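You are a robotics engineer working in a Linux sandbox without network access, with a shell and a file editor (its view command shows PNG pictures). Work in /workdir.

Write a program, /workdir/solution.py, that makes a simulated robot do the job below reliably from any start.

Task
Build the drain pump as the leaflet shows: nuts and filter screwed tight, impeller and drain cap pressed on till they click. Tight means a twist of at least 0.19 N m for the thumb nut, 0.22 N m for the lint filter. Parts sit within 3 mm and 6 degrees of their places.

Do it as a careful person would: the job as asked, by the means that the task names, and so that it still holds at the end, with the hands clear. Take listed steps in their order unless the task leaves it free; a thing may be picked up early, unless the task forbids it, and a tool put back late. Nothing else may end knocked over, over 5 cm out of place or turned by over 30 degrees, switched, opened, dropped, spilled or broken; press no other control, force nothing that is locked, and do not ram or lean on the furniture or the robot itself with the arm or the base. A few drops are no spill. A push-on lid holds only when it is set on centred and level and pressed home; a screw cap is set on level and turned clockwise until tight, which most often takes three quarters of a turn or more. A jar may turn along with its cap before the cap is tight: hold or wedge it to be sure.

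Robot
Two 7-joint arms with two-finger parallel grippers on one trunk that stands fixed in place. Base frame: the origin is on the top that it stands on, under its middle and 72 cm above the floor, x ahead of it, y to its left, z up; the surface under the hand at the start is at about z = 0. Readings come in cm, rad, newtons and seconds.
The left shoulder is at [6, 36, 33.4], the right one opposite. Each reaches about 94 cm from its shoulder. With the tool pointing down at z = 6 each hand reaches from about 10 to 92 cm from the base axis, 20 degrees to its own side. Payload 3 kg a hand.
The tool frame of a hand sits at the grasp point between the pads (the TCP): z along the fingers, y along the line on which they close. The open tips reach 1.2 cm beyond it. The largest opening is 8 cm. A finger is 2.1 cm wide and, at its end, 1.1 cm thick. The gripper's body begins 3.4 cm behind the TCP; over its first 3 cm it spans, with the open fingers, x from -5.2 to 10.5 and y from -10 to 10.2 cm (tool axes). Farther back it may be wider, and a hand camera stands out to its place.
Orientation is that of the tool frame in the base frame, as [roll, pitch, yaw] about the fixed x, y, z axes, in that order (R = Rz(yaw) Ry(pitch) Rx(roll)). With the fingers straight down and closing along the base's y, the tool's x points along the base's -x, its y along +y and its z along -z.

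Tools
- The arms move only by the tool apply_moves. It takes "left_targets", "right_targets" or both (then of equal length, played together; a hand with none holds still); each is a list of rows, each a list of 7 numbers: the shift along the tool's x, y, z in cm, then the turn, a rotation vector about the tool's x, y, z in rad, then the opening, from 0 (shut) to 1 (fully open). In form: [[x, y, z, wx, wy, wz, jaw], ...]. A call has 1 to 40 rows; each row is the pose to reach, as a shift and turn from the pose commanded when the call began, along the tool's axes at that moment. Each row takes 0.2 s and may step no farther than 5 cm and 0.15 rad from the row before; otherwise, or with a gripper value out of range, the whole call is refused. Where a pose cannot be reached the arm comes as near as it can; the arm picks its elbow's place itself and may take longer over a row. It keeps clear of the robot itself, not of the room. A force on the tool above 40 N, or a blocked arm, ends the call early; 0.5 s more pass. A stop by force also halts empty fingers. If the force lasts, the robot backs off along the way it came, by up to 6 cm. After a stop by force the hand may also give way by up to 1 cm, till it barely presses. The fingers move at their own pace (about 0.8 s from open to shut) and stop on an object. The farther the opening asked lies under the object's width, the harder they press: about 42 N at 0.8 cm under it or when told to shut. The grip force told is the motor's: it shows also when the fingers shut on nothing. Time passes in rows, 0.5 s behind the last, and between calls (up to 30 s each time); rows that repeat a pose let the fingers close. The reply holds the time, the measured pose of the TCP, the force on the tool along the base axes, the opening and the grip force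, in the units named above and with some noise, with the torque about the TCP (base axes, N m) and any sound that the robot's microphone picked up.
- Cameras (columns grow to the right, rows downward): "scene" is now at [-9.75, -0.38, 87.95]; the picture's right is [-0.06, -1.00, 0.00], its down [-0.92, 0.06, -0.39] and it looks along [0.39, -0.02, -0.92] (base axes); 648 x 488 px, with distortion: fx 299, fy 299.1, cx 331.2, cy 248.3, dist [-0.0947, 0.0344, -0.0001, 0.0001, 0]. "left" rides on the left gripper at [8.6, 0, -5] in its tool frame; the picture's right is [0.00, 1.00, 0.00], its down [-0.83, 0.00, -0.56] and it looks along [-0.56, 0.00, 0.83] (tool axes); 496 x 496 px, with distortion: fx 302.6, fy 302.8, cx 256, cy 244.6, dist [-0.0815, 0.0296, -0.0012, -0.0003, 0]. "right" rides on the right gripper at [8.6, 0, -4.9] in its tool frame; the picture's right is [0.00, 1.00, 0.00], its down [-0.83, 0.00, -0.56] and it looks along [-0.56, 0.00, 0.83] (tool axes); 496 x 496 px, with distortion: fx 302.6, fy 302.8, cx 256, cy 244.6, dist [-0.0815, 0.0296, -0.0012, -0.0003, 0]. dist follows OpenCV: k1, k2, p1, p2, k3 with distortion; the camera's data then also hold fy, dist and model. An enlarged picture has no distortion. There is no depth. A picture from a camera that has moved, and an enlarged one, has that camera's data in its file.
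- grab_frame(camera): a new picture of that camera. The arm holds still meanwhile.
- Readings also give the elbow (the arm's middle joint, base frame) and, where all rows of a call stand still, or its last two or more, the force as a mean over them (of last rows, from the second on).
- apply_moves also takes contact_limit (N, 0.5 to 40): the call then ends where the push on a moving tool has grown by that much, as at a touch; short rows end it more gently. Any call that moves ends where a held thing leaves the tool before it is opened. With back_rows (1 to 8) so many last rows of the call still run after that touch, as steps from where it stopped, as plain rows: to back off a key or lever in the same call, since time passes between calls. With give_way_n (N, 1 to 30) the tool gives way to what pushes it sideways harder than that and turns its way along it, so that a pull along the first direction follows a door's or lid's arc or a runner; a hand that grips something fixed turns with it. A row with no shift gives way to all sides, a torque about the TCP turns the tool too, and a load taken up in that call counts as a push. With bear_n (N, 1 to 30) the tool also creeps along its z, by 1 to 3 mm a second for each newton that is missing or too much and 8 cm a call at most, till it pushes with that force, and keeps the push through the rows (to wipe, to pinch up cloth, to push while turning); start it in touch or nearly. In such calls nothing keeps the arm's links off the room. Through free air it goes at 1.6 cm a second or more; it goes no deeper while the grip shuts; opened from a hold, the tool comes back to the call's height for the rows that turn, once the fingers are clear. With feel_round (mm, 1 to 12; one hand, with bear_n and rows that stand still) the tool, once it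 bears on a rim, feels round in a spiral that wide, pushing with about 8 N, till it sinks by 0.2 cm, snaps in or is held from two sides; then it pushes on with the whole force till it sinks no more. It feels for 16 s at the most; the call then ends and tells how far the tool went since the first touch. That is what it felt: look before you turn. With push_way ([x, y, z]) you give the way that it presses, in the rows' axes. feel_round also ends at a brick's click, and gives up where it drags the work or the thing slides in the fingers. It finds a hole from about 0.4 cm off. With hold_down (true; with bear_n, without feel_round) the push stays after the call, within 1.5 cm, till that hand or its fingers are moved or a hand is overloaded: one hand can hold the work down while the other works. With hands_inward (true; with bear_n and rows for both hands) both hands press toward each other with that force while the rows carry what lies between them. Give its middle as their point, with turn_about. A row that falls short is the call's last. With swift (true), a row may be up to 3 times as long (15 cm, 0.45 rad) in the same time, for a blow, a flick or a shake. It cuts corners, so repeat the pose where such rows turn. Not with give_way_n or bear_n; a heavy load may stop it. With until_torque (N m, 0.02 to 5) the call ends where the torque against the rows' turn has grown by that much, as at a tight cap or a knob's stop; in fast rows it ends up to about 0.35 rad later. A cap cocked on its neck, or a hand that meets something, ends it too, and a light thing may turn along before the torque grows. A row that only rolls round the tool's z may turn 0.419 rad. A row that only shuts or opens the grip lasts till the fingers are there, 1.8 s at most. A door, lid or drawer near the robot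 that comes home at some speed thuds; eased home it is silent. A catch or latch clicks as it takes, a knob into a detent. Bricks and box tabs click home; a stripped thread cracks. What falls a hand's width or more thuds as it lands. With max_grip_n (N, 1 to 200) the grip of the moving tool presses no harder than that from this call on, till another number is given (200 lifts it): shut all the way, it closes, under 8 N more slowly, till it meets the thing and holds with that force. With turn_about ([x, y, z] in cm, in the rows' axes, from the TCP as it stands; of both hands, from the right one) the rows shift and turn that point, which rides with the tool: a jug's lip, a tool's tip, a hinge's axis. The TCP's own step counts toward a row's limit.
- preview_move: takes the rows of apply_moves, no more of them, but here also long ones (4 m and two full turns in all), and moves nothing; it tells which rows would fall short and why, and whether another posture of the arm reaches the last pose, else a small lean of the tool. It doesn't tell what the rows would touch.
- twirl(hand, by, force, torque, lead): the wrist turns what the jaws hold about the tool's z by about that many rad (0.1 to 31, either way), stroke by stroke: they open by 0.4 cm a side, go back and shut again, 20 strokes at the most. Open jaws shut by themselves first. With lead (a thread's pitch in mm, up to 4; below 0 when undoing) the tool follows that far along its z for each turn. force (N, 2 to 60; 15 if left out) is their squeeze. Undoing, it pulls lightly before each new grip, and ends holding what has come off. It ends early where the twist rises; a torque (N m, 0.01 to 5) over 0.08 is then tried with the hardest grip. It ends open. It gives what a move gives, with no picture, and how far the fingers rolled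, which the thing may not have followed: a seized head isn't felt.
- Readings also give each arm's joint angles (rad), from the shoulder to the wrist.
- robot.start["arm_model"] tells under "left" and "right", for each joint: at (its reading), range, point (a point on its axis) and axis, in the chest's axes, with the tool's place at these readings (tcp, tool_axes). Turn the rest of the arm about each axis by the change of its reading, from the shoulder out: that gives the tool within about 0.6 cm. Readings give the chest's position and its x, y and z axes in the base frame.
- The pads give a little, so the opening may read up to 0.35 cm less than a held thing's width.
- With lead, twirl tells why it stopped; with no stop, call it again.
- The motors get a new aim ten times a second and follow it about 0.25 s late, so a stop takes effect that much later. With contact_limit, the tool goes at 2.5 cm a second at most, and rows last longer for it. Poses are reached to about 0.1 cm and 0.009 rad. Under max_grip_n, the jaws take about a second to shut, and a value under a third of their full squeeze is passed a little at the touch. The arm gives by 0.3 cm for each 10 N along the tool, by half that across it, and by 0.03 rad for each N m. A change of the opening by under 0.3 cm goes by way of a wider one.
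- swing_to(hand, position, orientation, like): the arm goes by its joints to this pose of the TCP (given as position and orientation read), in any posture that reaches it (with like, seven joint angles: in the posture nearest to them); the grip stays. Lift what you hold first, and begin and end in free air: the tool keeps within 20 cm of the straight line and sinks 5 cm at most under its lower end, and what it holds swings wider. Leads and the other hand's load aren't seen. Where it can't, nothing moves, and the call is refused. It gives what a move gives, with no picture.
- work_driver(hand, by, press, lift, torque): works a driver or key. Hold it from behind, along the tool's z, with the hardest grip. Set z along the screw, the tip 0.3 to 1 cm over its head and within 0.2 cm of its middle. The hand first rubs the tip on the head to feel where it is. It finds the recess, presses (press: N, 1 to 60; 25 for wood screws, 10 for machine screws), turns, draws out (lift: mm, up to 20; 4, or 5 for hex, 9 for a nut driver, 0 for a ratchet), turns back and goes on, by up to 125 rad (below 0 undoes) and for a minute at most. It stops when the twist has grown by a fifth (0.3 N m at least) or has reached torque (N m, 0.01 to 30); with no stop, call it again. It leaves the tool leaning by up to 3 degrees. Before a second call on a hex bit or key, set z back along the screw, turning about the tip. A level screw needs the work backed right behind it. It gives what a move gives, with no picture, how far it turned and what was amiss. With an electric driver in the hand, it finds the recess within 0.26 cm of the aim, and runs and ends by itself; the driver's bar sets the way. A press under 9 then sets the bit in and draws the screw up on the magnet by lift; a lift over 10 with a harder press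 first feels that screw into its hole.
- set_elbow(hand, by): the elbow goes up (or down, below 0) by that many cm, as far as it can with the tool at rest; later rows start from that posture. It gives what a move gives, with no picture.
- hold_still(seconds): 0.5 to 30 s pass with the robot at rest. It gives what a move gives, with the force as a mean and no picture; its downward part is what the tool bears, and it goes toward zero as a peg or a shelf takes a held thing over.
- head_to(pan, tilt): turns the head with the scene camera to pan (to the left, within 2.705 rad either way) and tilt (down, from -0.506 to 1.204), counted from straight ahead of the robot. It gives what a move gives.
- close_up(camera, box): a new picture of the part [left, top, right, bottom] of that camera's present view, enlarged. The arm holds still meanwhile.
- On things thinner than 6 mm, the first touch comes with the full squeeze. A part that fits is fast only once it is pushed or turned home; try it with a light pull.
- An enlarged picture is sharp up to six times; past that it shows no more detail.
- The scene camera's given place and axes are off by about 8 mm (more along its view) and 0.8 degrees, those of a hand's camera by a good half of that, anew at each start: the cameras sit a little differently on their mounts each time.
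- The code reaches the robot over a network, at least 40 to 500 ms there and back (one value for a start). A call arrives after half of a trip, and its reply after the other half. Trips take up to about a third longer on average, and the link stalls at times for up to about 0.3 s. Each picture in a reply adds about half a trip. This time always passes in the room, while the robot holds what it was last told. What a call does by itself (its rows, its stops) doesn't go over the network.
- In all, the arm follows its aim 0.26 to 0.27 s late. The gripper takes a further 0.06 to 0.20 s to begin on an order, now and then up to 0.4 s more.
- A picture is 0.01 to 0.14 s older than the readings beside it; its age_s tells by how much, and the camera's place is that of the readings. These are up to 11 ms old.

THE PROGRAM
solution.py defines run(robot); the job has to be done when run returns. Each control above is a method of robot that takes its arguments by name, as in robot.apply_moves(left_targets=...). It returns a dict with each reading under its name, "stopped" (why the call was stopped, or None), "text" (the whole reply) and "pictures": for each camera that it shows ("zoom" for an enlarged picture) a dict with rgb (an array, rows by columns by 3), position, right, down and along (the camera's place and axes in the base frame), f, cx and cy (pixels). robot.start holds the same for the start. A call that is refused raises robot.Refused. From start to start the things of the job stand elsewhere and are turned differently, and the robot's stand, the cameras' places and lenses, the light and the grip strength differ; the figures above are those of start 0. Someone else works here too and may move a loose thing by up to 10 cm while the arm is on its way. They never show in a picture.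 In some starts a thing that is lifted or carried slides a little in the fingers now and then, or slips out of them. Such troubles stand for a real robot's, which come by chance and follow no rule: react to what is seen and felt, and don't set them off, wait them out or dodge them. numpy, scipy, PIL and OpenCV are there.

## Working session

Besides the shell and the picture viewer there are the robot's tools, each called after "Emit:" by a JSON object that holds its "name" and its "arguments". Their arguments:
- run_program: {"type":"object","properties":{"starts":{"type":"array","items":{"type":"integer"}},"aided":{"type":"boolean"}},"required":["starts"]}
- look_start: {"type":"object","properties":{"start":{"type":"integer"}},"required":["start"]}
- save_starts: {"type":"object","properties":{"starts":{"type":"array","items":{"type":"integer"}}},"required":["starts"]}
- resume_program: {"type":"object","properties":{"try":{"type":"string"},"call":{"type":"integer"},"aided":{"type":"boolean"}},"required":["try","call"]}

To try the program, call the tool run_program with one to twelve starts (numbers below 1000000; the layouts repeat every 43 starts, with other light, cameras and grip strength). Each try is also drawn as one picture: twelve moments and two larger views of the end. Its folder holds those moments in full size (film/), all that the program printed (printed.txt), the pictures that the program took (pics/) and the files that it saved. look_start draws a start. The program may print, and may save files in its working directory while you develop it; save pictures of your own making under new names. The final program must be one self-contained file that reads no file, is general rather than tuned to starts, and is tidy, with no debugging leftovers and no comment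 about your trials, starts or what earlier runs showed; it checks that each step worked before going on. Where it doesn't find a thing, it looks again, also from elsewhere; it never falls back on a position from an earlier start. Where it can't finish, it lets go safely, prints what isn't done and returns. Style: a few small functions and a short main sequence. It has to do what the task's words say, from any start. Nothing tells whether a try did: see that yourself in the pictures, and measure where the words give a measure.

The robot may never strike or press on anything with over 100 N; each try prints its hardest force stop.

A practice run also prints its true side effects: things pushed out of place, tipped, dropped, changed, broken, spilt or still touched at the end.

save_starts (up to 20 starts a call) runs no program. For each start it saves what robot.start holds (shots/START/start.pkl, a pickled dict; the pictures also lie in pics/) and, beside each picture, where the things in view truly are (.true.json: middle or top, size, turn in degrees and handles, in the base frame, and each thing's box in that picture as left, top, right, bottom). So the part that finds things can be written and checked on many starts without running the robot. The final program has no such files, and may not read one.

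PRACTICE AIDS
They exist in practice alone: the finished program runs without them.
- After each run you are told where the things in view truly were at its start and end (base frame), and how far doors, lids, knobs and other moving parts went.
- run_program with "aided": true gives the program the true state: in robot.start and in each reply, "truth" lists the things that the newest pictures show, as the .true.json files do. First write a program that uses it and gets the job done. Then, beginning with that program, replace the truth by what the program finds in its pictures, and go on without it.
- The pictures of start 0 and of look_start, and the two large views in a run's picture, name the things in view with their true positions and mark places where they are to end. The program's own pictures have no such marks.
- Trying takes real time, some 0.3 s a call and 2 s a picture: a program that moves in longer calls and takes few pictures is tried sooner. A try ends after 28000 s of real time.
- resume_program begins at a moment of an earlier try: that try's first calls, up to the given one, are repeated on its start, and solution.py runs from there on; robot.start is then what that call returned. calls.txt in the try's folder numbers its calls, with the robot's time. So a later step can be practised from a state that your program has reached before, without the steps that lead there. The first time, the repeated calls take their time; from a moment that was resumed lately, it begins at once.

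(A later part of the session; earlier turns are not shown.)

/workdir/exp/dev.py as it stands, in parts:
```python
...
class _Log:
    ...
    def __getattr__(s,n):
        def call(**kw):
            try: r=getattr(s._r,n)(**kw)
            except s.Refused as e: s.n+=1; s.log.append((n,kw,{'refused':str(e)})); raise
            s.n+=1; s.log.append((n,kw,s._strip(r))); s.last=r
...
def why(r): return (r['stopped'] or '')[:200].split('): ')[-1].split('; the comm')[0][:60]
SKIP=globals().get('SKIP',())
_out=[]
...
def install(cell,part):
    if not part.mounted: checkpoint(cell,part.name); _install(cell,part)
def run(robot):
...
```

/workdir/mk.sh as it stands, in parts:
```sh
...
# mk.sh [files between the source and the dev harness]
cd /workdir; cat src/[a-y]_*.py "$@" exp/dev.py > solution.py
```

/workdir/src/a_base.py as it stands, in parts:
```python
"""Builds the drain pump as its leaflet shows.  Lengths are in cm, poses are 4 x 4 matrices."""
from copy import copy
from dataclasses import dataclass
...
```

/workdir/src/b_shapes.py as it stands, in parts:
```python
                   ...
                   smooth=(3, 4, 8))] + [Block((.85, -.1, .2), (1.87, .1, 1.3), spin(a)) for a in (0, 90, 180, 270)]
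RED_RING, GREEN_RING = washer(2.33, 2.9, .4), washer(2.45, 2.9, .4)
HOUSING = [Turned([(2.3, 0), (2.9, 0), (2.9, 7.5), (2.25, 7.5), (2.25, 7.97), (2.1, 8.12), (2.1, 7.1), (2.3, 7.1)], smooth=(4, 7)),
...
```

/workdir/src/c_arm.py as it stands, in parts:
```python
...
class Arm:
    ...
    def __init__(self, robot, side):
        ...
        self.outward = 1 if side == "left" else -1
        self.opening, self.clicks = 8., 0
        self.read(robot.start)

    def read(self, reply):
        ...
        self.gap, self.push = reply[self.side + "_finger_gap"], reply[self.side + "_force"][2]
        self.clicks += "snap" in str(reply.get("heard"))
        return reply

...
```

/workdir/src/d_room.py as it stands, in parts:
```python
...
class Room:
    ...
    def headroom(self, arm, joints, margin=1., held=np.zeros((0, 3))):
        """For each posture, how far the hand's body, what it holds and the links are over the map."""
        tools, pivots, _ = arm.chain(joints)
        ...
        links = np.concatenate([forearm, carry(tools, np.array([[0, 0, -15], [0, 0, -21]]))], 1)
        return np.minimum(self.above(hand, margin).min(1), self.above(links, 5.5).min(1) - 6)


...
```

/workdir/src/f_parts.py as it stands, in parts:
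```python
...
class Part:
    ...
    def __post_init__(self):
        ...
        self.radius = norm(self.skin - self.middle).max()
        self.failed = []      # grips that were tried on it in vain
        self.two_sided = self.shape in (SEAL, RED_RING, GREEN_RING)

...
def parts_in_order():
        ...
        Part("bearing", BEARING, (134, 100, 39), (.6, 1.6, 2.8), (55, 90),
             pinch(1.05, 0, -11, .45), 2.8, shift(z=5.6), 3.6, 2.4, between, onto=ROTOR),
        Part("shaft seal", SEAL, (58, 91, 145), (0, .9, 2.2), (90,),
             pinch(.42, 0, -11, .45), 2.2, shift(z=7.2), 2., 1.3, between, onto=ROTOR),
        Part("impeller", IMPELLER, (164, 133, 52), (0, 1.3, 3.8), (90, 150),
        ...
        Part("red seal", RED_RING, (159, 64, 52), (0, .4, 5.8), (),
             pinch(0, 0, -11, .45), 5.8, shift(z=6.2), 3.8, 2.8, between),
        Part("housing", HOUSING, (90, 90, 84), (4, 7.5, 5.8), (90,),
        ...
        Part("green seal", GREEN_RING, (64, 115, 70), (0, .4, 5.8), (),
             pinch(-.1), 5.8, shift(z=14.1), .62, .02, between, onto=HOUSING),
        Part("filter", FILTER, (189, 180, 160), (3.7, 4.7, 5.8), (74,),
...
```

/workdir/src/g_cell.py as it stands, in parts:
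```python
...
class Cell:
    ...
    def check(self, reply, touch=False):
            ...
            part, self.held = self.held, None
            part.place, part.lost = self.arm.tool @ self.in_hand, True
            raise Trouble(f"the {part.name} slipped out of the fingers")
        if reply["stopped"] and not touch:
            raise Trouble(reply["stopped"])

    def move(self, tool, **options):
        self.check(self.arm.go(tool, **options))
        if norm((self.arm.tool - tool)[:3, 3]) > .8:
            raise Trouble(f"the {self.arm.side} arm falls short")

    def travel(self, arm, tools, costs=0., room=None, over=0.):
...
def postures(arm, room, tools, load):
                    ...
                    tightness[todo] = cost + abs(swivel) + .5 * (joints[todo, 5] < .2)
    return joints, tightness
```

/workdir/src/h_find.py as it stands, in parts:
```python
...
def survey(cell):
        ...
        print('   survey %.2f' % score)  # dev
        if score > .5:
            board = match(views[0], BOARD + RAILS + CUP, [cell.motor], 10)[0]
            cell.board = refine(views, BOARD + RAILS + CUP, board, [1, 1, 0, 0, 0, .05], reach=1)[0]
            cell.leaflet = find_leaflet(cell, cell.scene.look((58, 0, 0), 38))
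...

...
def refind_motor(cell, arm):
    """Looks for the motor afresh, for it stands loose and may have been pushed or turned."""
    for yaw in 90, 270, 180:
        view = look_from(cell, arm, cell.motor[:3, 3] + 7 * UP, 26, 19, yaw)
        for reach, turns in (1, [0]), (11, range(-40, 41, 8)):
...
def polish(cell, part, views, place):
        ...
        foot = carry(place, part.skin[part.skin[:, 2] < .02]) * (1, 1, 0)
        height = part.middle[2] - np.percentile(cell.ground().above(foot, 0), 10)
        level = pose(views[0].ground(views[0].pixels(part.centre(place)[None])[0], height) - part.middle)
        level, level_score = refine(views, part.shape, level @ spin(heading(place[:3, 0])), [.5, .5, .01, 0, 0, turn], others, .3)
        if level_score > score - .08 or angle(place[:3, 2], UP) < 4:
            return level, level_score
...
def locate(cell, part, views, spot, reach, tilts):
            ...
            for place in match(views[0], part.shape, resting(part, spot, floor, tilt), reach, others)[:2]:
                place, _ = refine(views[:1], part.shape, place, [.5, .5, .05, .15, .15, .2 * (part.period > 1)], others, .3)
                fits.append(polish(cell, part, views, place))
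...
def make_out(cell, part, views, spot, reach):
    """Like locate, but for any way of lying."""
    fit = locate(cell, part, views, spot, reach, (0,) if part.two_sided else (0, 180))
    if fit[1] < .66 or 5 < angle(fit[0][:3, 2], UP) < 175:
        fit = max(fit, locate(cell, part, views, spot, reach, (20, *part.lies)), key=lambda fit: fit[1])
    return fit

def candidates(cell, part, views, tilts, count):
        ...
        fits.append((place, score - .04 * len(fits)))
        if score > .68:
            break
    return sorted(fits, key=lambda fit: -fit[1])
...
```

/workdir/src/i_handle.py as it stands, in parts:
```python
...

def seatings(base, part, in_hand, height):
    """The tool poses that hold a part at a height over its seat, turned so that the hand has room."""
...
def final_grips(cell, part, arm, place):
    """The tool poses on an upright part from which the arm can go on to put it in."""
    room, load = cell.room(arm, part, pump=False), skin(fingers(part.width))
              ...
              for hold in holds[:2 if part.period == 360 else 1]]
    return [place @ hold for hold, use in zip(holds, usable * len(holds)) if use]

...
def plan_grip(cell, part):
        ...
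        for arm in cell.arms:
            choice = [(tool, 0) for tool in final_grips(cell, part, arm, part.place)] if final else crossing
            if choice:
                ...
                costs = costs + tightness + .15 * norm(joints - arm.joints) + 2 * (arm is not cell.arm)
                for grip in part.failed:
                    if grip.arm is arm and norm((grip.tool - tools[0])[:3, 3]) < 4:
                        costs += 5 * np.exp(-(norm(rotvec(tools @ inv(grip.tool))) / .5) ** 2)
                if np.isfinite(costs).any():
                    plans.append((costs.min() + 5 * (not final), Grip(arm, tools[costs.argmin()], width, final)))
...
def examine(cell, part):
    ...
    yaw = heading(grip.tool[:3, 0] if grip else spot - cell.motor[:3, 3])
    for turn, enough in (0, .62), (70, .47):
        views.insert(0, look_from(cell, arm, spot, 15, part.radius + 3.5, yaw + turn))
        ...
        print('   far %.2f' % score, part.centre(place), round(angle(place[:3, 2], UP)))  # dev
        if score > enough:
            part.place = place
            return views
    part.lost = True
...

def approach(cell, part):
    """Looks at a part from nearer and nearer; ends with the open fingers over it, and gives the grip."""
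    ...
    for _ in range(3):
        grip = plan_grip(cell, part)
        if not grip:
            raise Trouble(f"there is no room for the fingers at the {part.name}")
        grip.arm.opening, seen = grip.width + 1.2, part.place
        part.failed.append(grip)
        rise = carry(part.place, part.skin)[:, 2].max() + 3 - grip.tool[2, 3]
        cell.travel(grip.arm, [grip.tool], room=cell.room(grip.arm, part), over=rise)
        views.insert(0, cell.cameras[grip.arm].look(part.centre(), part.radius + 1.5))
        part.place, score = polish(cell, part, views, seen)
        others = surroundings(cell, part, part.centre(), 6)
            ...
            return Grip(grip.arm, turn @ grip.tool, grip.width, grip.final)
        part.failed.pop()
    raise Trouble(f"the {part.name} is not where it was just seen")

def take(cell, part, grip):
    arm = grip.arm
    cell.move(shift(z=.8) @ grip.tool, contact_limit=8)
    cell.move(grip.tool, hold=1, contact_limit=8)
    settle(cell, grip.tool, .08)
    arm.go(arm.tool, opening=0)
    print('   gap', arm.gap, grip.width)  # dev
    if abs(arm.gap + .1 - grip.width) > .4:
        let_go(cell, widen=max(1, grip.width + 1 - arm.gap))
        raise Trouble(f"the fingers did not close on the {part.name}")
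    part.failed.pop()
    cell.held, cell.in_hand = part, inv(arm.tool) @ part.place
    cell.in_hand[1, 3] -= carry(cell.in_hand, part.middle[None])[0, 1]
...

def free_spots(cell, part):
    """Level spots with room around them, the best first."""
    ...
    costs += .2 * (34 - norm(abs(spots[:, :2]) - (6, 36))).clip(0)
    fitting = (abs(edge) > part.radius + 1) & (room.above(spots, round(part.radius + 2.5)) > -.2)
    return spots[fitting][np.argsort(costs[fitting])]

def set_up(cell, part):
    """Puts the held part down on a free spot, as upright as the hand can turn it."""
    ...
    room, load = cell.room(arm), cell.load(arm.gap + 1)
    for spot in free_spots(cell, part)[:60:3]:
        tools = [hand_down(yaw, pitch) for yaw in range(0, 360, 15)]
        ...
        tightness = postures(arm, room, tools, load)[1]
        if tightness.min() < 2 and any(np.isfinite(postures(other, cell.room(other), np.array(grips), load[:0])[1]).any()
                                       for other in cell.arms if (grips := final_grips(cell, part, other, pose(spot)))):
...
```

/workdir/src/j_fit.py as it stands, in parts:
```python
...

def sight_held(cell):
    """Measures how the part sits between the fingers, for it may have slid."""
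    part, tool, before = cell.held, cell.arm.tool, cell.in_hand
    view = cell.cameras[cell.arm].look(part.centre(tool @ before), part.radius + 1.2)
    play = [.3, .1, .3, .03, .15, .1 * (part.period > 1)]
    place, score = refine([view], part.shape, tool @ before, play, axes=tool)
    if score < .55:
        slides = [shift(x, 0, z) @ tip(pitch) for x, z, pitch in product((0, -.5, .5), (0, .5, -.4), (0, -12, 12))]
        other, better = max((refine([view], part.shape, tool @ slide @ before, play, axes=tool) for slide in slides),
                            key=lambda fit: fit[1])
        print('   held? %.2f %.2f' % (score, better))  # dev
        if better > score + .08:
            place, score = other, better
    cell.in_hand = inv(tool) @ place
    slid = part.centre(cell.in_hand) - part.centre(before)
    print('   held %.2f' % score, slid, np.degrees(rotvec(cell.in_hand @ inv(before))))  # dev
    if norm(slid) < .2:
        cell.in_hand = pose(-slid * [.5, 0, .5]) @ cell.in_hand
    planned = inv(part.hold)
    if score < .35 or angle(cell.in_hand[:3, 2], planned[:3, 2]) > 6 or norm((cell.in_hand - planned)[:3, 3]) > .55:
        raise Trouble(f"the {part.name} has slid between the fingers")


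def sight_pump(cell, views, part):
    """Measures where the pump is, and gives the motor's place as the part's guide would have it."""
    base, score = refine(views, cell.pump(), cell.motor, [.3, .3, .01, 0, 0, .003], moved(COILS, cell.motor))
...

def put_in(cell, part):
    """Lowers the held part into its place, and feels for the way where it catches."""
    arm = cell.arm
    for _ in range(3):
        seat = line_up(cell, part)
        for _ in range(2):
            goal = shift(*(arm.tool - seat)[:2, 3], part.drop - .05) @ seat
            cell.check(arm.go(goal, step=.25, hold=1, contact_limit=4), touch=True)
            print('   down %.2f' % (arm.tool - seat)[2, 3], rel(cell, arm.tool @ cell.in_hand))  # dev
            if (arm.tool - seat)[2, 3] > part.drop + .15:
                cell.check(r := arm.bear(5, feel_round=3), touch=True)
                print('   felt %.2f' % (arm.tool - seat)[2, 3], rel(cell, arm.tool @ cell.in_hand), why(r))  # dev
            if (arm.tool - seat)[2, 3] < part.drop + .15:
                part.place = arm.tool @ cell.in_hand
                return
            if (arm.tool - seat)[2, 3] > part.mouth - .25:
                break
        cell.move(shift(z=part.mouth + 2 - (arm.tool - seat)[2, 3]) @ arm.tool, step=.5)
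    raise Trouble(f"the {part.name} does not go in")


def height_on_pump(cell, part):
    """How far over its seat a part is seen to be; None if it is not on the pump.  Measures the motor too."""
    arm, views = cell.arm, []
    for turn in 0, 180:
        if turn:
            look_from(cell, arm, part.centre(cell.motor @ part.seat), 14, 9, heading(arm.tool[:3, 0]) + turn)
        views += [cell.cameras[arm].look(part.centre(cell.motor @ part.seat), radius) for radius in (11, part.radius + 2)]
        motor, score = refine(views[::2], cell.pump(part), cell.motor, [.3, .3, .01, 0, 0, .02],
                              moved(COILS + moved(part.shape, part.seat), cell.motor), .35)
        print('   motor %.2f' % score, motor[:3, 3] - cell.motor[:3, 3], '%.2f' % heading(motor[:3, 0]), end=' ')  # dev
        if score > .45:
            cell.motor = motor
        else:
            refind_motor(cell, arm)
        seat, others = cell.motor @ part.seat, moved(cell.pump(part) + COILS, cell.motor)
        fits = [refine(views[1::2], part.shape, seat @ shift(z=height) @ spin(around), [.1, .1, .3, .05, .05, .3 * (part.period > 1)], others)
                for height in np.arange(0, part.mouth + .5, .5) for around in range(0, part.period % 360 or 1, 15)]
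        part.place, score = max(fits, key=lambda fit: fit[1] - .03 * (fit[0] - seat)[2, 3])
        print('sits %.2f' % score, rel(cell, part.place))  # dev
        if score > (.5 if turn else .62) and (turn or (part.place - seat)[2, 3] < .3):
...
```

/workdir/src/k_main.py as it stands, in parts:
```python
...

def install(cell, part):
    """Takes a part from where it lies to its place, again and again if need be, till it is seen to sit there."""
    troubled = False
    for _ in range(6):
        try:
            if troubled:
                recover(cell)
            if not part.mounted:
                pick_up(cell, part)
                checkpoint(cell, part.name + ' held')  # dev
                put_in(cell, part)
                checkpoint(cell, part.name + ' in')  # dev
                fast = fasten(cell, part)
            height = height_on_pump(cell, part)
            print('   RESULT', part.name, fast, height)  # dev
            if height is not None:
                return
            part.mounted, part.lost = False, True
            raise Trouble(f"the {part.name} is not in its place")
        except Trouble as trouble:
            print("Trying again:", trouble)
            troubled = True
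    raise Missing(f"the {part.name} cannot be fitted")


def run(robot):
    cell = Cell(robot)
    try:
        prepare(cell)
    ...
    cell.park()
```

View /workdir/pics/m.png

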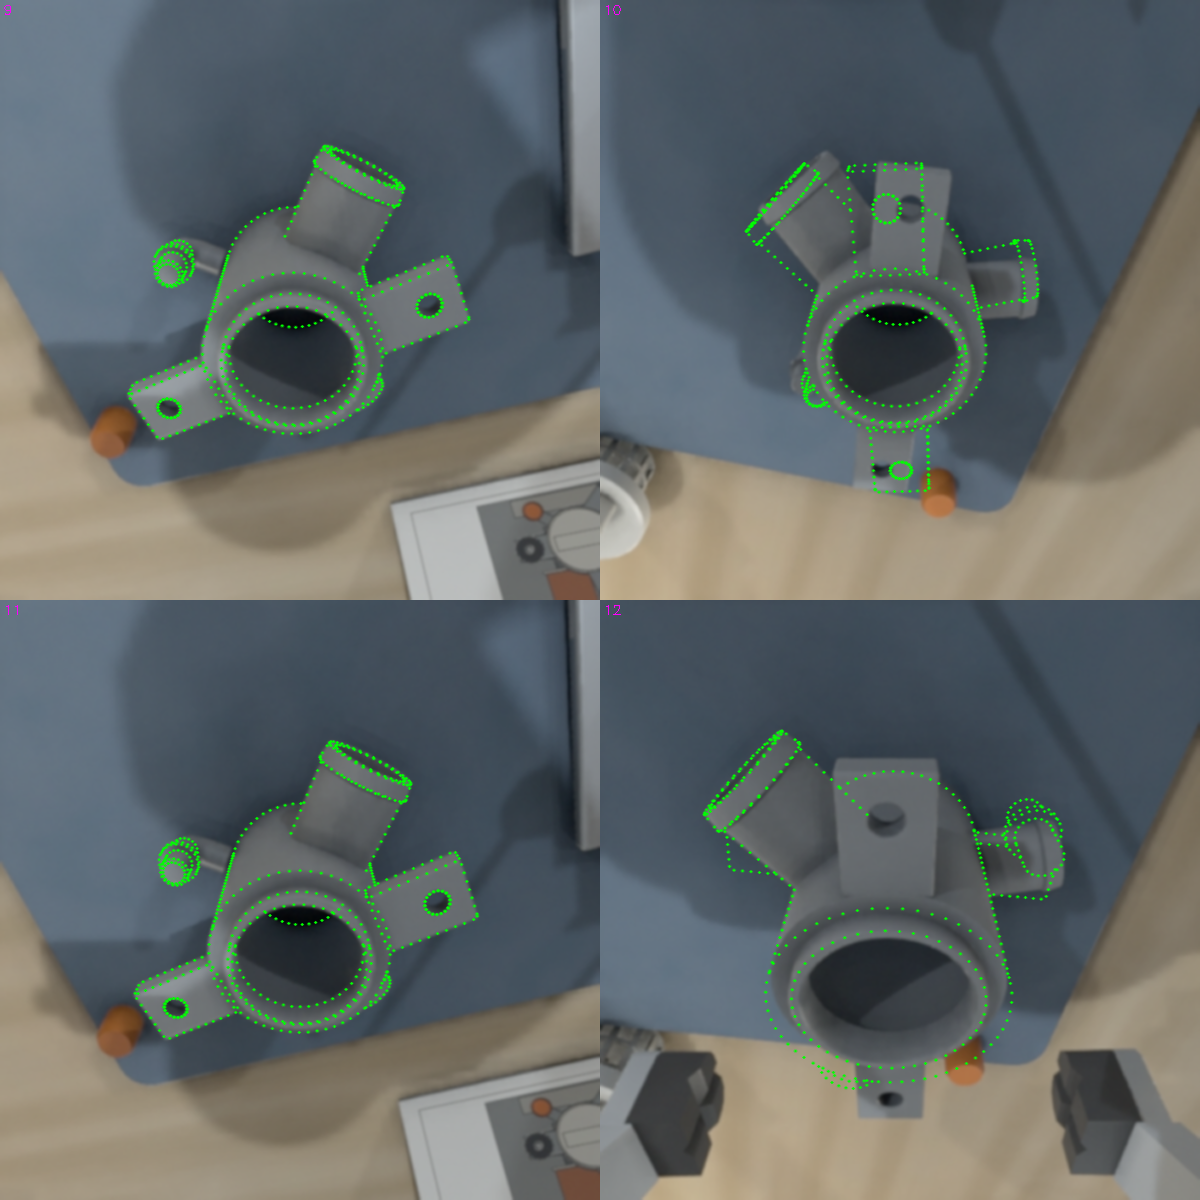

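```bash
cd /workdir && cp -r src src_029 && python3 - <<'E'
def sub(f,*pairs):
    s=open('src/'+f).read()
    for a,b in pairs:
        assert s.count(a)==1,(f,a,s.count(a))
        s=s.replace(a,b)
    open('src/'+f,'w').write(s)
open('exp/sub.py','w').write('''def sub(f,*pairs):
    s=open('/workdir/src/'+f).read()
    for a,b in pairs:
        assert s.count(a)==1,(f,a,s.count(a))
        s=s.replace(a,b)
    open('/workdir/src/'+f,'w').write(s)
''')
sub('c_arm.py',("        self.opening, self.clicks = 8., 0\n","        self.opening, self.clicked = 8., False\n        self.shunned = []         # tool poses that it has tried in vain\n"),
 ('self.clicks += "snap" in','self.clicked |= "snap" in'))
sub('d_room.py',('''        return np.minimum(self.above(hand, margin).min(1), self.above(links, 5.5).min(1) - 6)''',
'''        upper_arm = (hand - (6, -34.5 * arm.outward, 33.4)).clip(None, (999, 999, 0))
        return np.min([self.above(hand, margin).min(1), self.above(links, 5.5).min(1) - 6,
                       norm(upper_arm).min(1) - 14.3 - margin / 2], 0)'''),
 ("are over the map.\"\"\"","are clear of the map and the other arm.\"\"\""))
sub('f_parts.py',("        self.failed = []      # grips that were tried on it in vain\n","        self.plain = .72 - .03 * self.radius      # the share of its edges that leaves no doubt; big parts have faint ones\n"),
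 ("pinch(1.05, 0, -11, .45)","pinch(1.05, 0, -10, .45)"),("pinch(.42, 0, -11, .45)","pinch(.42, 0, -10, .45)"),
 ("pinch(0, 0, -11, .45), 5.8, shift(z=6.2), 3.8, 2.8","pinch(0, 0, -9, .45), 5.8, shift(z=6.2), 3.8, 2.88"),
 ("pinch(-.1), 5.8, shift(z=14.1), .62, .02","pinch(0), 5.8, shift(z=14.1), .62, .2"))
sub('g_cell.py',('''            part.place, part.lost = self.arm.tool @ self.in_hand, True
''','''            part.place, part.lost = self.arm.tool @ self.in_hand, True
            part.mounted = norm((part.place - self.motor @ part.seat)[:2, 3]) < 1
'''),
('''        self.check(self.arm.go(tool, **options))
        if norm((self.arm.tool - tool)[:3, 3]) > .8:
            raise''','''        self.check(self.arm.go(tool, **options))
        if norm((self.arm.tool - tool)[:3, 3]) > .8:
            self.arm.shunned.append(tool)
            raise'''),
('''    return joints, tightness''','''    for tool in arm.shunned:
        tightness += 5 * np.exp(-(norm((tools - tool)[:, :3, 3]) / 5) ** 2 - (norm(rotvec(tools @ inv(tool))) / .35) ** 2)
    return joints, tightness'''))
sub('h_find.py',('''        height = part.middle[2] - np.percentile(cell.ground().above(foot, 0), 10)
''','''        height = part.middle[2] - np.percentile(cell.ground().above(foot, 0), 10)
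        if part.centre(place)[2] > height + 3:
            return place, score
'''),
('''                place, _ = refine(views[:1], part.shape, place, [.5, .5, .05''','''                if tilt % 180 or part.period > 1:
                    centre, rolls = pose(part.centre(place)), (-15, 0, 15) if tilt % 180 and part.period > 1 else (0,)
                    turned = [centre @ spin(turn) @ inv(centre) @ place @ spin(roll) for turn in range(-9, 10, 3) for roll in rolls]
                    place = match(views[0], part.shape, turned, .5, others)[0]
                place, _ = refine(views[:1], part.shape, place, [.5, .5, .05'''),
('''    fit = locate(cell, part, views, spot, reach, (0,) if part.two_sided else (0, 180))
    if fit[1] < .66 or 5 < angle(fit[0][:3, 2], UP) < 175:
        fit = max(fit, locate(cell, part, views, spot, reach, (20, *part.lies)), key=lambda fit: fit[1])
    return fit''','''    fits = [polish(cell, part, views, part.place)]
    for tilts in (0,) if part.two_sided else (0, 180), (20, *part.lies):
        fits.append(locate(cell, part, views, spot, reach, tilts))
        place, score = max(fits, key=lambda fit: fit[1])
        if score > part.plain and not 5 < angle(place[:3, 2], UP) < 175:
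            break
    return place, score'''),
("        if score > .68:\n","        if score > part.plain:\n"),
('''            if score > .5:
                cell.motor = motor
                return''','''            if score > enough:
                cell.motor = motor
                return'''),
('''    for yaw in 90, 270, 180:
        view = look_from(cell, arm, cell.motor''','''    for yaw, enough in (90, .5), (270, .47), (180, .43), (0, .38):
        view = look_from(cell, arm, cell.motor'''))
sub('i_handle.py',('''                for grip in part.failed:
                    if grip.arm is arm and norm((grip.tool - tools[0])[:3, 3]) < 4:
                        costs += 5 * np.exp(-(norm(rotvec(tools @ inv(grip.tool))) / .5) ** 2)
''',''),
('''    """The tool poses on an upright part from which the arm can go on to put it in."""''','''    """The tool poses on an upright part from which the arm can go on to put it in, and what is bad about each."""'''),
('''    return [place @ hold for hold, use in zip(holds, usable * len(holds)) if use]''',
'''    return [(shift(z=rise) @ place @ hold, 10 * rise) for hold, use in zip(holds, usable * len(holds)) if use
            for rise in ((0, .14) if part.shape in RINGS else (0,))]'''),
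("choice = [(tool, 0) for tool in final_grips(cell, part, arm, part.place)] if final else crossing","choice = final_grips(cell, part, arm, part.place) if final else crossing"),
("np.array(grips), load[:0])","np.array([tool for tool, _ in grips]), load[:0])"),
("for turn, enough in (0, .62), (70, .47):","for turn, enough in (0, part.plain), (70, part.plain - .15):"),
('''        part.failed.append(grip)
        rise = carry(part.place, part.skin)[:, 2].max() + 3 - grip.tool[2, 3]
        cell.travel(grip.arm, [grip.tool], room=cell.room(grip.arm, part), over=rise)
''','''        rise = carry(part.place, part.skin)[:, 2].max() + 3 - grip.tool[2, 3]
        with trying(grip):
            cell.travel(grip.arm, [grip.tool], room=cell.room(grip.arm, part), over=rise)
'''),
("        part.failed.pop()\n    raise Trouble","    raise Trouble"),
('''    cell.move(shift(z=.8) @ grip.tool, contact_limit=8)
    cell.move(grip.tool, hold=1, contact_limit=8)
    settle(cell, grip.tool, .08)
    arm.go(arm.tool, opening=0)
    print('   gap', arm.gap, grip.width)  # dev
    if abs(arm.gap + .1 - grip.width) > .4:
        let_go(cell, widen=max(1, grip.width + 1 - arm.gap))
        raise Trouble(f"the fingers did not close on the {part.name}")
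    part.failed.pop()
''','''    with trying(grip):
        cell.move(shift(z=.8) @ grip.tool, contact_limit=8)
        cell.move(grip.tool, hold=1, contact_limit=8)
        settle(cell, grip.tool, .08)
        arm.go(arm.tool, opening=0)
        print('   gap', arm.gap, grip.width)  # dev
        if abs(arm.gap + .1 - grip.width) > .4:
            let_go(cell, widen=max(1, grip.width + 1 - arm.gap))
            raise Trouble(f"the fingers did not close on the {part.name}")
'''),
('''def seatings(''','''@contextmanager
def trying(grip):
    """A grip that ends in trouble is the last choice from then on."""
    try:
        yield
    except Trouble:
        grip.arm.shunned.append(grip.tool)
        raise


def seatings('''),
('''        grip = plan_grip(cell, part)
        if not grip:
            raise Trouble(f"there is no room for the fingers at the {part.name}")
''','''        grip = plan_grip(cell, part) or make_room(cell, part)
'''),
('''def approach(''','''def make_room(cell, part):
    """Sets aside a neighbour that keeps the hand from a part, and gives the grip that this allows."""
    for other in sorted(cell.loose(part), key=lambda other: norm(other.centre() - part.centre()))[:4]:
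        other.lost = True
        helps, other.lost = plan_grip(cell, part), False
        if helps and plan_grip(cell, other):
            take(cell, other, approach(cell, other))
            set_up(cell, other, away_from=part)
            if grip := plan_grip(cell, part):
                return grip
    raise Trouble(f"there is no room for the fingers at the {part.name}")


def approach('''),
("def free_spots(cell, part):","def free_spots(cell, part, away_from):"),
("    fitting = (abs(edge)","    if away_from:\n        costs += (15 + part.radius - norm(spots - away_from.centre())).clip(0)\n    fitting = (abs(edge)"),
("def set_up(cell, part):","def set_up(cell, part, away_from=None):"),("free_spots(cell, part)[","free_spots(cell, part, away_from)["))
sub('a_base.py',("from copy import copy","from contextlib import contextmanager\nfrom copy import copy"))
sub('b_shapes.py',("RED_RING, GREEN_RING = washer","RINGS = RED_RING, GREEN_RING = washer"))
s=open('src/j_fit.py').read()
a=s.index('def sight_held'); b=s.index('def sight_pump')
s=s[:a]+'''def sight_held(cell):
    """Measures how the part sits between the fingers, for it may have slid."""
    part, tool, before = cell.held, cell.arm.tool, cell.in_hand
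    view = cell.cameras[cell.arm].look(part.centre(tool @ before), part.radius + 1.2)
    play, others = [.3, .1, .3, .04, .15, .1 * (part.period > 1)], moved(cell.pump(), cell.motor)
    place, score = refine([view], part.shape, tool @ before, play, others, axes=tool)
    if score < part.plain + .05:
        slides = [shift(x, 0, z) @ tip(pitch) for x, z, pitch in product((0, -.5, .5), (0, .5, -.4), (0, -12, 12))]
        other, better = max((refine([view], part.shape, tool @ slide @ before, play, others, axes=tool) for slide in slides),
                            key=lambda fit: fit[1])
        print('   held? %.2f %.2f' % (score, better))  # dev
        if better > score + .08:
            place, score = other, better
    cell.in_hand, planned = inv(tool) @ place, inv(part.hold)
    slid = part.centre(cell.in_hand) - part.centre(before)
    print('   held %.2f' % score, slid, np.degrees(rotvec(cell.in_hand @ inv(before))))  # dev
    if score < .35 or angle(cell.in_hand[:3, 2], planned[:3, 2]) > 6 or norm((cell.in_hand - planned)[:3, 3]) > .55:
        raise Trouble(f"the {part.name} has slid between the fingers")
    if part.shape in RINGS:
        cell.in_hand = pose(slid) @ before
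    if norm(slid) < .2:
        cell.in_hand = pose(-slid * [.5, 0, .5]) @ cell.in_hand


'''+s[b:]
a=s.index('def put_in'); 
s=s[:a]+'''def put_in(cell, part):
    """Lowers the held part into its place, and feels for the way where it catches."""
    arm = cell.arm
    for _ in range(3):
        seat, arm.clicked = line_up(cell, part), False
        for _ in range(2):
            goal = shift(*(arm.tool - seat)[:2, 3], part.drop - .05) @ seat
            cell.check(arm.go(goal, step=.25, hold=1, contact_limit=4), touch=True)
            print('   down %.2f' % (arm.tool - seat)[2, 3], rel(cell, arm.tool @ cell.in_hand))  # dev
            if (arm.tool - seat)[2, 3] > part.drop + .15 and part.shape is not RED_RING:
                cell.check(r := arm.bear(5, feel_round=3), touch=True)
                print('   felt %.2f' % (arm.tool - seat)[2, 3], rel(cell, arm.tool @ cell.in_hand), why(r))  # dev
            *aside, height = (arm.tool - seat)[:3, 3]
            if height < part.drop + .15 and norm(aside) < (.2 if part.shape is RED_RING else .6):
                part.place, part.mounted, cell.held = arm.tool @ cell.in_hand, True, None
                return
            if height > part.mouth - .25 or norm(aside) > .2:
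                break
        arm.shunned.append(arm.tool)
        cell.move(shift(z=part.mouth + 2 - height) @ arm.tool, step=.5)
    raise Trouble(f"the {part.name} does not go in")


def height_on_pump(cell, part):
    """How far over its seat a part is seen to be.  Measures the motor too."""
    arm, views, point = cell.arm, [], part.centre(cell.motor @ part.seat)
    for turn, enough in (0, part.plain - .05), (180, part.plain - .2):
        if turn or norm((arm.tool[:3, 3] - point)[:2]) > 2:
            look_from(cell, arm, point, 14, 9, heading(arm.tool[:3, 0]) + turn)
        views += [cell.cameras[arm].look(point, radius) for radius in (11, part.radius + 2)]
        motor, score = refine(views[::2], cell.pump(part), cell.motor, [.3, .3, .01, 0, 0, .02],
                              moved(COILS + moved(part.shape, part.seat), cell.motor), .35)
        print('   motor %.2f' % score, motor[:3, 3] - cell.motor[:3, 3], '%.2f' % heading(motor[:3, 0]), end=' ')  # dev
        if score > .4:
            cell.motor = motor
        else:
            refind_motor(cell, arm)
        seat, others = cell.motor @ part.seat, moved(cell.pump(part) + COILS, cell.motor)
        guesses = [seat @ shift(z=height) @ spin(around)
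                   for height in np.arange(0, part.mouth + .5, .4) for around in range(0, part.period % 360 or 1, 10)]
        guesses = guesses[:1] + match(views[-1], part.shape, guesses, .2, others)[:4] + match(views[-1], part.shape, guesses, 1.5, others)[:4]
        fits = [refine(views[1::2], part.shape, guess, [.1, .1, .2, .05, .05, .3 * (part.period > 1)], others) for guess in guesses]
        part.place, score = max(fits, key=lambda fit: fit[1] - .05 * norm((fit[0] - seat)[:3, 3]))
        print('sits %.2f' % score, rel(cell, part.place))  # dev
        if score > enough and (turn or norm((part.place - seat)[:3, 3]) < .3):
            part.lost = False
            return (part.place - seat)[2, 3]
    part.mounted, part.lost = False, True
    raise Trouble(f"the {part.name} is not on the pump")


# ---------------------------------------------------------------- making fast

def press_home(cell):
    """Presses harder and harder, till the part under or between the fingers has clicked."""
    arm = cell.arm
    for force in 6, 12, 20, 28:
        r = arm.bear(force, 5)
        print('   press', force, '%.2f' % arm.tool[2, 3], r[arm.side + '_force'], r.get('heard'), why(r))  # dev
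        if arm.clicked:
            break
    return arm.clicked


def tighten_nut(cell):
    """Runs the nut between the fingers down its rod till it is tight."""
    arm = cell.arm
    for _ in range(6):
        reply = arm.read(cell.robot.twirl(hand=arm.side, by=12, force=15, torque=NUT_TWIST, lead=1))
        print('   twirl %.2f' % arm.tool[2, 3], reply.get('fingers rolled'), reply.get('strokes'), arm.gap, reply.get('heard'), why(reply))  # dev
        if reply["stopped"]:
            break
    return "rose to the torque" in (reply["stopped"] or "")


def tighten_filter(cell):
    """Screws in the filter between the fingers by its tab, stroke by stroke, till it is tight."""
    arm = cell.arm
    arm.go(arm.tool, opening=0)
    for _ in range(12):
        if arm.roll_left() < .3:
            arm.ease()
            arm.go(arm.tool, opening=5.3)
            arm.roll(-3.14, .4)
            arm.go(arm.tool, opening=0)
            print('   gap', arm.gap)  # dev
        r = reply = arm.roll(min(3, arm.roll_left()), .14, bear_n=5, until_torque=.1)
        print('   roll %.2f q7 %.2f' % (arm.tool[2, 3], arm.joints[6]), r[arm.side + '_force'], r[arm.side + '_moment'], r.get('heard'), why(r))  # dev
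        for _ in range(12 if reply["stopped"] else 0):
            r = arm.roll(.06, .03)
            print('   nudge %.2f q7 %.2f' % (arm.tool[2, 3], arm.joints[6]), r[arm.side + '_force'], r[arm.side + '_moment'], r.get('heard'), why(r))  # dev
            if abs(r[arm.side + "_moment"][2]) > FILTER_TWIST:
                return True
            if arm.roll_left() < 0:
                break
    return False


def fasten(cell, part):
    """Screws or presses home a part that the fingers are at, if it needs that, and lets go.  Tells if it is fast."""
    if part.shape is NUT:
        fast = tighten_nut(cell)
    elif part.shape is FILTER:
        fast = tighten_filter(cell)
    elif part.shape is CAP or cell.arm.gap < .3:
        fast = press_home(cell)
    else:
        fast = part.shape is not IMPELLER or cell.arm.clicked
    let_go(cell, 6, max(1, 3 - cell.arm.gap))
    return fast


def reach_for(cell, part):
    """Brings the open fingers round a part on the pump that is screwed, the shut ones onto any other."""
    arm, upright = cell.arm, pose(part.place[:3, 3]) @ spin(heading(part.place[:3, 0]))
    if part.shape in (NUT, FILTER):
        arm.opening = part.width + 1
        tools = [upright @ spin(turn) @ part.hold for turn in range(0, 360, max(part.period, 15))]
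    else:
        arm.opening, pitch = 0, 35 * (part.shape is CAP)
        tools = [pose(part.place[:3, 3]) @ pinch(2 * part.middle[2], heading(cell.motor[:3, 0]) + yaw, pitch, -pitch / 45)
                 for yaw in part.yaws]
    tool = tools[cell.travel(arm, shift(z=6) @ np.array(tools))]
    cell.move(shift(z=1.6) @ tool, hold=1, contact_limit=8)
    settle(cell, shift(z=1.6) @ tool)
    arm.go(tool, step=.25, hold=1, contact_limit=4)
'''
open('src/j_fit.py','w').write(s)
s=open('src/k_main.py').read()
a=s.index('def install')
s=s[:a]+'''def install(cell, part):
    """Takes a part from where it lies to its place, again and again if need be, till it is fast and seen to sit there."""
    fast = False
    for attempt in range(8):
        try:
            if attempt:
                recover(cell)
            if not part.mounted:
                pick_up(cell, part)
                checkpoint(cell, part.name + ' held')  # dev
                put_in(cell, part)
                checkpoint(cell, part.name + ' in')  # dev
                fast = fasten(cell, part)
            height = height_on_pump(cell, part)
            if part.shape in (SEAL, IMPELLER, NUT, FILTER, CAP) and (height > .3 or not fast and part.shape is not SEAL):
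                reach_for(cell, part)
                fast = fasten(cell, part)
                height = height_on_pump(cell, part)
            print('   RESULT', part.name, fast, '%.2f' % height)  # dev
            if height > (.55 if part.shape in (RED_RING, HOUSING) else .3):
                part.mounted = part.shape in (NUT, FILTER) and height < part.drop
                raise Trouble(f"the {part.name} sits too high")
            if fast or part.shape not in (NUT, FILTER):
                return
        except Trouble as trouble:
            print("Trying again:", trouble)
    raise Missing(f"the {part.name} cannot be fitted")


def run(robot):
    cell = Cell(robot)
    try:
        prepare(cell)
        for part in cell.parts:
            if part.name not in SKIP:  # dev
                install(cell, part)
                if part.name == "right nut":
                    reach_for(cell, cell.parts[6])
                    fasten(cell, cell.parts[6])
    except (Trouble, Missing) as trouble:
        print("Not done:", trouble)
    cell.park()
'''
open('src/k_main.py','w').write(s)
E
cat exp/fk2.py exp/fake.py exp/sweep.py
```

```text
"""planning sweep with a kinematic fake: python3 exp/fk2.py LAYOUT..."""
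import sys; args=sys.argv[1:]; exec(open('/workdir/exp/fake.py').read().split("if __name__")[0])
import os; os.makedirs('/tmp/fk',exist_ok=True)
g=type('g',(),{})(); g.__dict__=G; pose,shift,spin,tip=g.pose,g.shift,g.spin,g.tip
NAMES={'magnet rotor':'rotor','brass bearing':'bearing','shaft seal':'shaft seal','impeller':'impeller','red housing seal':'red seal','pump housing':'housing','thumb nut':'nut','green filter seal':'green seal','lint filter':'filter','drain cap':'drain cap'}
C=[]
def survey(cell):
    C[:]=[cell]
    for t in cell.robot._r.truth:
        c=np.array(t['centre'])
        if 'leaflet' in t['name']: cell.leaflet=shift(c[0]+1,c[1],0)@spin(t['yaw']+90)
        if 'red' in t['name']: cell.motor=cell.board=shift(c[0]-3,c[1]-21.5,1)
        for p in cell.parts:
            if p.lost and p.name.endswith(NAMES.get(t['name'],'?')):
                p.place=pose(c)@spin(t['yaw']+90)@tip(t['tilt'])@pose(-p.middle); p.lost=False
                if t['tilt']: p.place=shift(z=t['foot_top_z'][0]-g.carry(p.place,p.skin)[:,2].min())@p.place
                break
    return [cell.scene.look((33,0,0),9)]
def settle_part(cell,part,*a):
    if getattr(part,'relaid',0):
        part.relaid=0; c=part.centre(); floor=float(cell.on_board(c[None])[0]>0)
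        part.place=g.resting(part,c,floor,0 if part.tilt<45 else part.lies[0])[0]
    return part.place,1
_su=g.set_up
def set_up(cell,part): _su(cell,part); part.relaid=1
def search(cell,part): raise g.Missing('search '+part.name)
G.update(survey=survey,calibrate=lambda v,m:(m,1),note_parts=lambda *a:None,make_out=settle_part,polish=lambda c,p,v,P:(P,1),refine=lambda v,s,p,*a,**k:(p,1),set_up=set_up,search=search,
  find_motor=lambda v,gs,*a,**k:(gs[len(gs)//2],1))
_take=g.take
def take(cell,part,grip): cell.robot._r.width=grip.width-.1; _take(cell,part,grip)
G['take']=take
_am=Fake.apply_moves
def am(s,**kw):
    r=_am(s,**kw); k='left' if 'left_targets' in kw else 'right'
    if kw[k+'_targets'][-1][6]==0: s.state[k+'_finger_gap']=r[k+'_finger_gap']=getattr(s,'width',0)
    if 'bear_n' in kw: r['heard']='snap'
    if 'until_torque' in kw and np.random.rand()<.4: r['stopped']='torque'
    return r
Fake.apply_moves=am; Fake.twirl=lambda s,**k:dict(s.state,stopped='rose to the torque')
Fake.hold_still=lambda s,**k:dict(s.state,stopped=None,left_moment=[0,0,1],right_moment=[0,0,1])
for n in args:
    os.chdir('/workdir'); f=Fake(n); os.chdir('/tmp/fk'); G['_out'].clear(); G['_LG'].clear(); print('layout',n,flush=True); G['run'](f); os.rename('out.txt',f'out{n}.txt')
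    print('  relays',[l.split('set up')[1].strip() for l in G['_out'] if 'set up' in l],flush=True)
"""kinematic fake robot for offline checks: python3 exp/fake.py LAYOUT"""
import sys,pickle,json,glob,numpy as np
from scipy.spatial.transform import Rotation
G={}; exec(compile(open('solution.py').read(),'solution.py','exec'),G)
class Fake:
    class Refused(Exception): pass
    def __init__(s,n):
        s.start=pickle.load(open(f'shots/{n}/start.pkl','rb')); s.state={k:v for k,v in s.start.items() if k not in('pictures','arm_model')}
        d=json.load(open(f'shots/{n}/pics/000_scene.true.json')); s.truth=d if isinstance(d,list) else d['things']
        s.arms={k:G['Arm'](s,k) for k in('left','right')}
    def put(s,k,T,q,dt):
        a=s.arms[k]; a.tool,a.joints=T,q; s.state['clock']+=dt
        s.state.update({k+'_position':T[:3,3].tolist(),k+'_orientation':Rotation.from_matrix(T[:3,:3]).as_euler('xyz').tolist(),k+'_joint angles':list(q)}); return dict(s.state,stopped=None)
    def swing_to(s,hand,position,orientation,like):
        T=G['pose'](position,Rotation.from_euler('xyz',orientation).as_rotvec()); return s.put(hand,T,np.array(like),1+np.abs(np.array(like)-s.arms[hand].joints).max()*1.4)
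    def apply_moves(s,**kw):
        k='left' if 'left_targets' in kw else 'right'; rows=kw[k+'_targets']; r=rows[-1]; a=s.arms[k]; s.state[k+"_finger_gap"]=max(8*r[6],1); T=a.tool@G['pose'](r[:3],r[3:6])
        return s.put(k,T,s.ik(a,T),.7+.2*len(rows))
    def ik(s,a,T):
        q,ok=a.solve(T[None],a.joints)
        if not ok[0] and (G['norm'](a.chain(q)[0][0,:3,3]-T[:3,3])>.3 or (q[0]<a.limits[:,0]).any() or (q[0]>a.limits[:,1]).any()): print('!! row unreachable',a.side,T[:3,3],q)
        return q[0]
    def twirl(s,**kw): return dict(s.state,stopped='twist')
    def hold_still(s,**kw): return dict(s.state,stopped=None)
    def head_to(s,**kw): return dict(s.state)
    def grab_frame(s,camera): return dict(pictures={camera:s.start['pictures'][camera]},truth=s.truth)
    def close_up(s,camera,box): return dict(pictures={'zoom':s.start['pictures'][camera]},truth=s.truth)
if __name__=='__main__':
    for n in sys.argv[1:]: print('layout',n); G['run'](Fake(n))
"""which upright parts have no grip"""
import sys; A=sys.argv[1:]; sys.argv=['x']; exec(open('/workdir/exp/fk2.py').read())
for n in A:
    f=Fake(n); cell=g.Cell(g._Log(f)); cell.clear_the_view(); survey(cell); out=[]
    for part in cell.parts:
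        if part.lost: out.append(part.name+' ?')
        elif part.tilt>1: out.append('(%s %d %s)'%(part.name,part.tilt,(part.centre()-cell.motor[:3,3]).round(1)[:2]))
        else:
            grip=g.plan_grip(cell,part)
            if not grip or not grip.final: out.append('%s %s %s rel %s'%(part.name,'relay' if grip else 'NONE',part.centre().round(1),(part.centre()-cell.motor[:3,3]).round(1)[:2]))
        part.mounted=True
    print(n,' | '.join(out),flush=True)
```

```bash
cd /workdir && python3 - <<'E'
s=open('exp/dev.py').read()
s=s.replace('''    if not part.mounted: checkpoint(cell,part.name); _install(cell,part)''','''    if not part.mounted:
        checkpoint(cell,part.name)
        try: _install(cell,part)
        except Missing as e:
            if not GO_ON: raise
            print('FAILED',e); cell.held=None''')
s=s.replace("SKIP=globals().get('SKIP',())","SKIP=globals().get('SKIP',()); GO_ON=globals().get('GO_ON',True); LIMIT=globals().get('LIMIT',1500)")
s=s.replace("        def call(**kw):\n","        def call(**kw):\n            if s.clock>LIMIT: raise TimeoutError\n")
open('exp/dev.py','w').write(s)
s=open('exp/fk2.py').read()
s=s.replace("  find_motor=","  match=lambda v,s,ps,*a:list(ps),find_motor=")
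open('exp/fk2.py','w').write(s)
E
echo "LIMIT=9999" > exp/nolim.py; ./mk.sh exp/nolim.py; (OMP_NUM_THREADS=1 python3 exp/fk2.py 14 5 0 > /tmp/a.txt 2>&1 &  OMP_NUM_THREADS=1 python3 exp/fk2.py 16 19 3 > /tmp/b.txt 2>&1; wait); grep -v '!! row' /tmp/a.txt /tmp/b.txt -h | cut -c1-250
```

```text
layout 14
104 Trying again: there is no room for the fingers at the shaft seal
112 Trying again: there is no room for the fingers at the shaft seal
120 Trying again: there is no room for the fingers at the shaft seal
128 Trying again: there is no room for the fingers at the shaft seal
136 Trying again: there is no room for the fingers at the shaft seal
144 Trying again: there is no room for the fingers at the shaft seal
152 Trying again: there is no room for the fingers at the shaft seal
160 Trying again: there is no room for the fingers at the shaft seal
160 FAILED the shaft seal cannot be fitted
1042 FAILED the filter cannot be fitted
1073 calls 1073 clock 1666.3600666198556 real 142 cpu 118
  relays ['[ 34.  -16.    4.6] 0 -0.10']
layout 5
995 FAILED the filter cannot be fitted
1025 calls 1025 clock 1636.9736552947634 real 45 cpu 151
  relays []
layout 0
99 Trying again: there is no room for the fingers at the shaft seal
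107 Trying again: there is no room for the fingers at the shaft seal
115 Trying again: there is no room for the fingers at the shaft seal
123 Trying again: there is no room for the fingers at the shaft seal
131 Trying again: there is no room for the fingers at the shaft seal
139 Trying again: there is no room for the fingers at the shaft seal
147 Trying again: there is no room for the fingers at the shaft seal
155 Trying again: there is no room for the fingers at the shaft seal
155 FAILED the shaft seal cannot be fitted
1059 FAILED the filter cannot be fitted
1107 calls 1107 clock 1791.2410550539237 real 138 cpu 251
  relays ['[46.   28.    0.95] 0 -0.10', '[ 32.  -14.    2.2] 0 -0.10', '[ 34.   -16.     2.32] 43 -0.10']
layout 16
78 Trying again: the right arm finds no way there
98 Trying again: the right arm is hemmed in
99 Trying again: the right arm is hemmed in
100 Trying again: the right arm is hemmed in
101 Trying again: the right arm is hemmed in
102 Trying again: the right arm is hemmed in
103 Trying again: the right arm is hemmed in
104 Trying again: the right arm is hemmed in
104 FAILED the bearing cannot be fitted
104 Trying again: the right arm is hemmed in
106 Trying again: the right arm is hemmed in
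108 Trying again: the right arm is hemmed in
110 Trying again: the right arm is hemmed in
112 Trying again: the right arm is hemmed in
114 Trying again: the right arm is hemmed in
116 Trying again: the right arm is hemmed in
118 Trying again: the right arm is hemmed in
118 FAILED the shaft seal cannot be fitted
118 Trying again: the right arm is hemmed in
120 Trying again: the right arm is hemmed in
122 Trying again: the right arm is hemmed in
124 Trying again: the right arm is hemmed in
126 Trying again: the right arm is hemmed in
128 Trying again: the right arm is hemmed in
130 Trying again: the right arm is hemmed in
132 Trying again: the right arm is hemmed in
132 FAILED the impeller cannot be fitted
132 Trying again: the right arm is hemmed in
134 Trying again: the right arm is hemmed in
136 Trying again: the right arm is hemmed in
138 Trying again: the right arm is hemmed in
140 Trying again: the right arm is hemmed in
142 Trying again: the right arm is hemmed in
144 Trying again: the right arm is hemmed in
146 Trying again: the right arm is hemmed in
146 FAILED the red seal cannot be fitted
146 Trying again: the right arm is hemmed in
148 Trying again: the right arm is hemmed in
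150 Trying again: the right arm is hemmed in
152 Trying again: the right arm is hemmed in
154 Trying again: the right arm is hemmed in
156 Trying again: the right arm is hemmed in
158 Trying again: the right arm is hemmed in
160 Trying again: the right arm is hemmed in
160 FAILED the housing cannot be fitted
160 Trying again: the right arm is hemmed in
162 Trying again: the right arm is hemmed in
164 Trying again: the right arm is hemmed in
166 Trying again: the right arm is hemmed in
168 Trying again: the right arm is hemmed in
170 Trying again: the right arm is hemmed in
172 Trying again: the right arm is hemmed in
174 Trying again: the right arm is hemmed in
174 FAILED the left nut cannot be fitted
174 Trying again: the right arm is hemmed in
176 Trying again: the right arm is hemmed in
178 Trying again: the right arm is hemmed in
180 Trying again: the right arm is hemmed in
182 Trying again: the right arm is hemmed in
184 Trying again: the right arm is hemmed in
186 Trying again: the right arm is hemmed in
188 Trying again: the right arm is hemmed in
188 FAILED the right nut cannot be fitted
188 Not done: the right arm is hemmed in
188 calls 188 clock 248.99033074185357 real 335 cpu 260
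  relays []
layout 19
1112 FAILED the filter cannot be fitted
1178 calls 1178 clock 1878.4163535690875 real 68 cpu 309
  relays ['[24.  -2.   1.8] 0 -0.10', '[24.   -6.    2.46] 104 -0.10', '[24.  -6.   2.2] 0 -0.10', '[ 36.  -10.    4.6] 0 -0.10', '[24.   -6.    2.13] 113 -0.10', '[24.   -6.    2.18] 14 -0.10']
layout 3
982 FAILED the filter cannot be fitted
1012 calls 1012 clock 1606.545976646012 real 52 cpu 346
  relays ['[ 34.  -16.    4.6] 0 -0.10']
```

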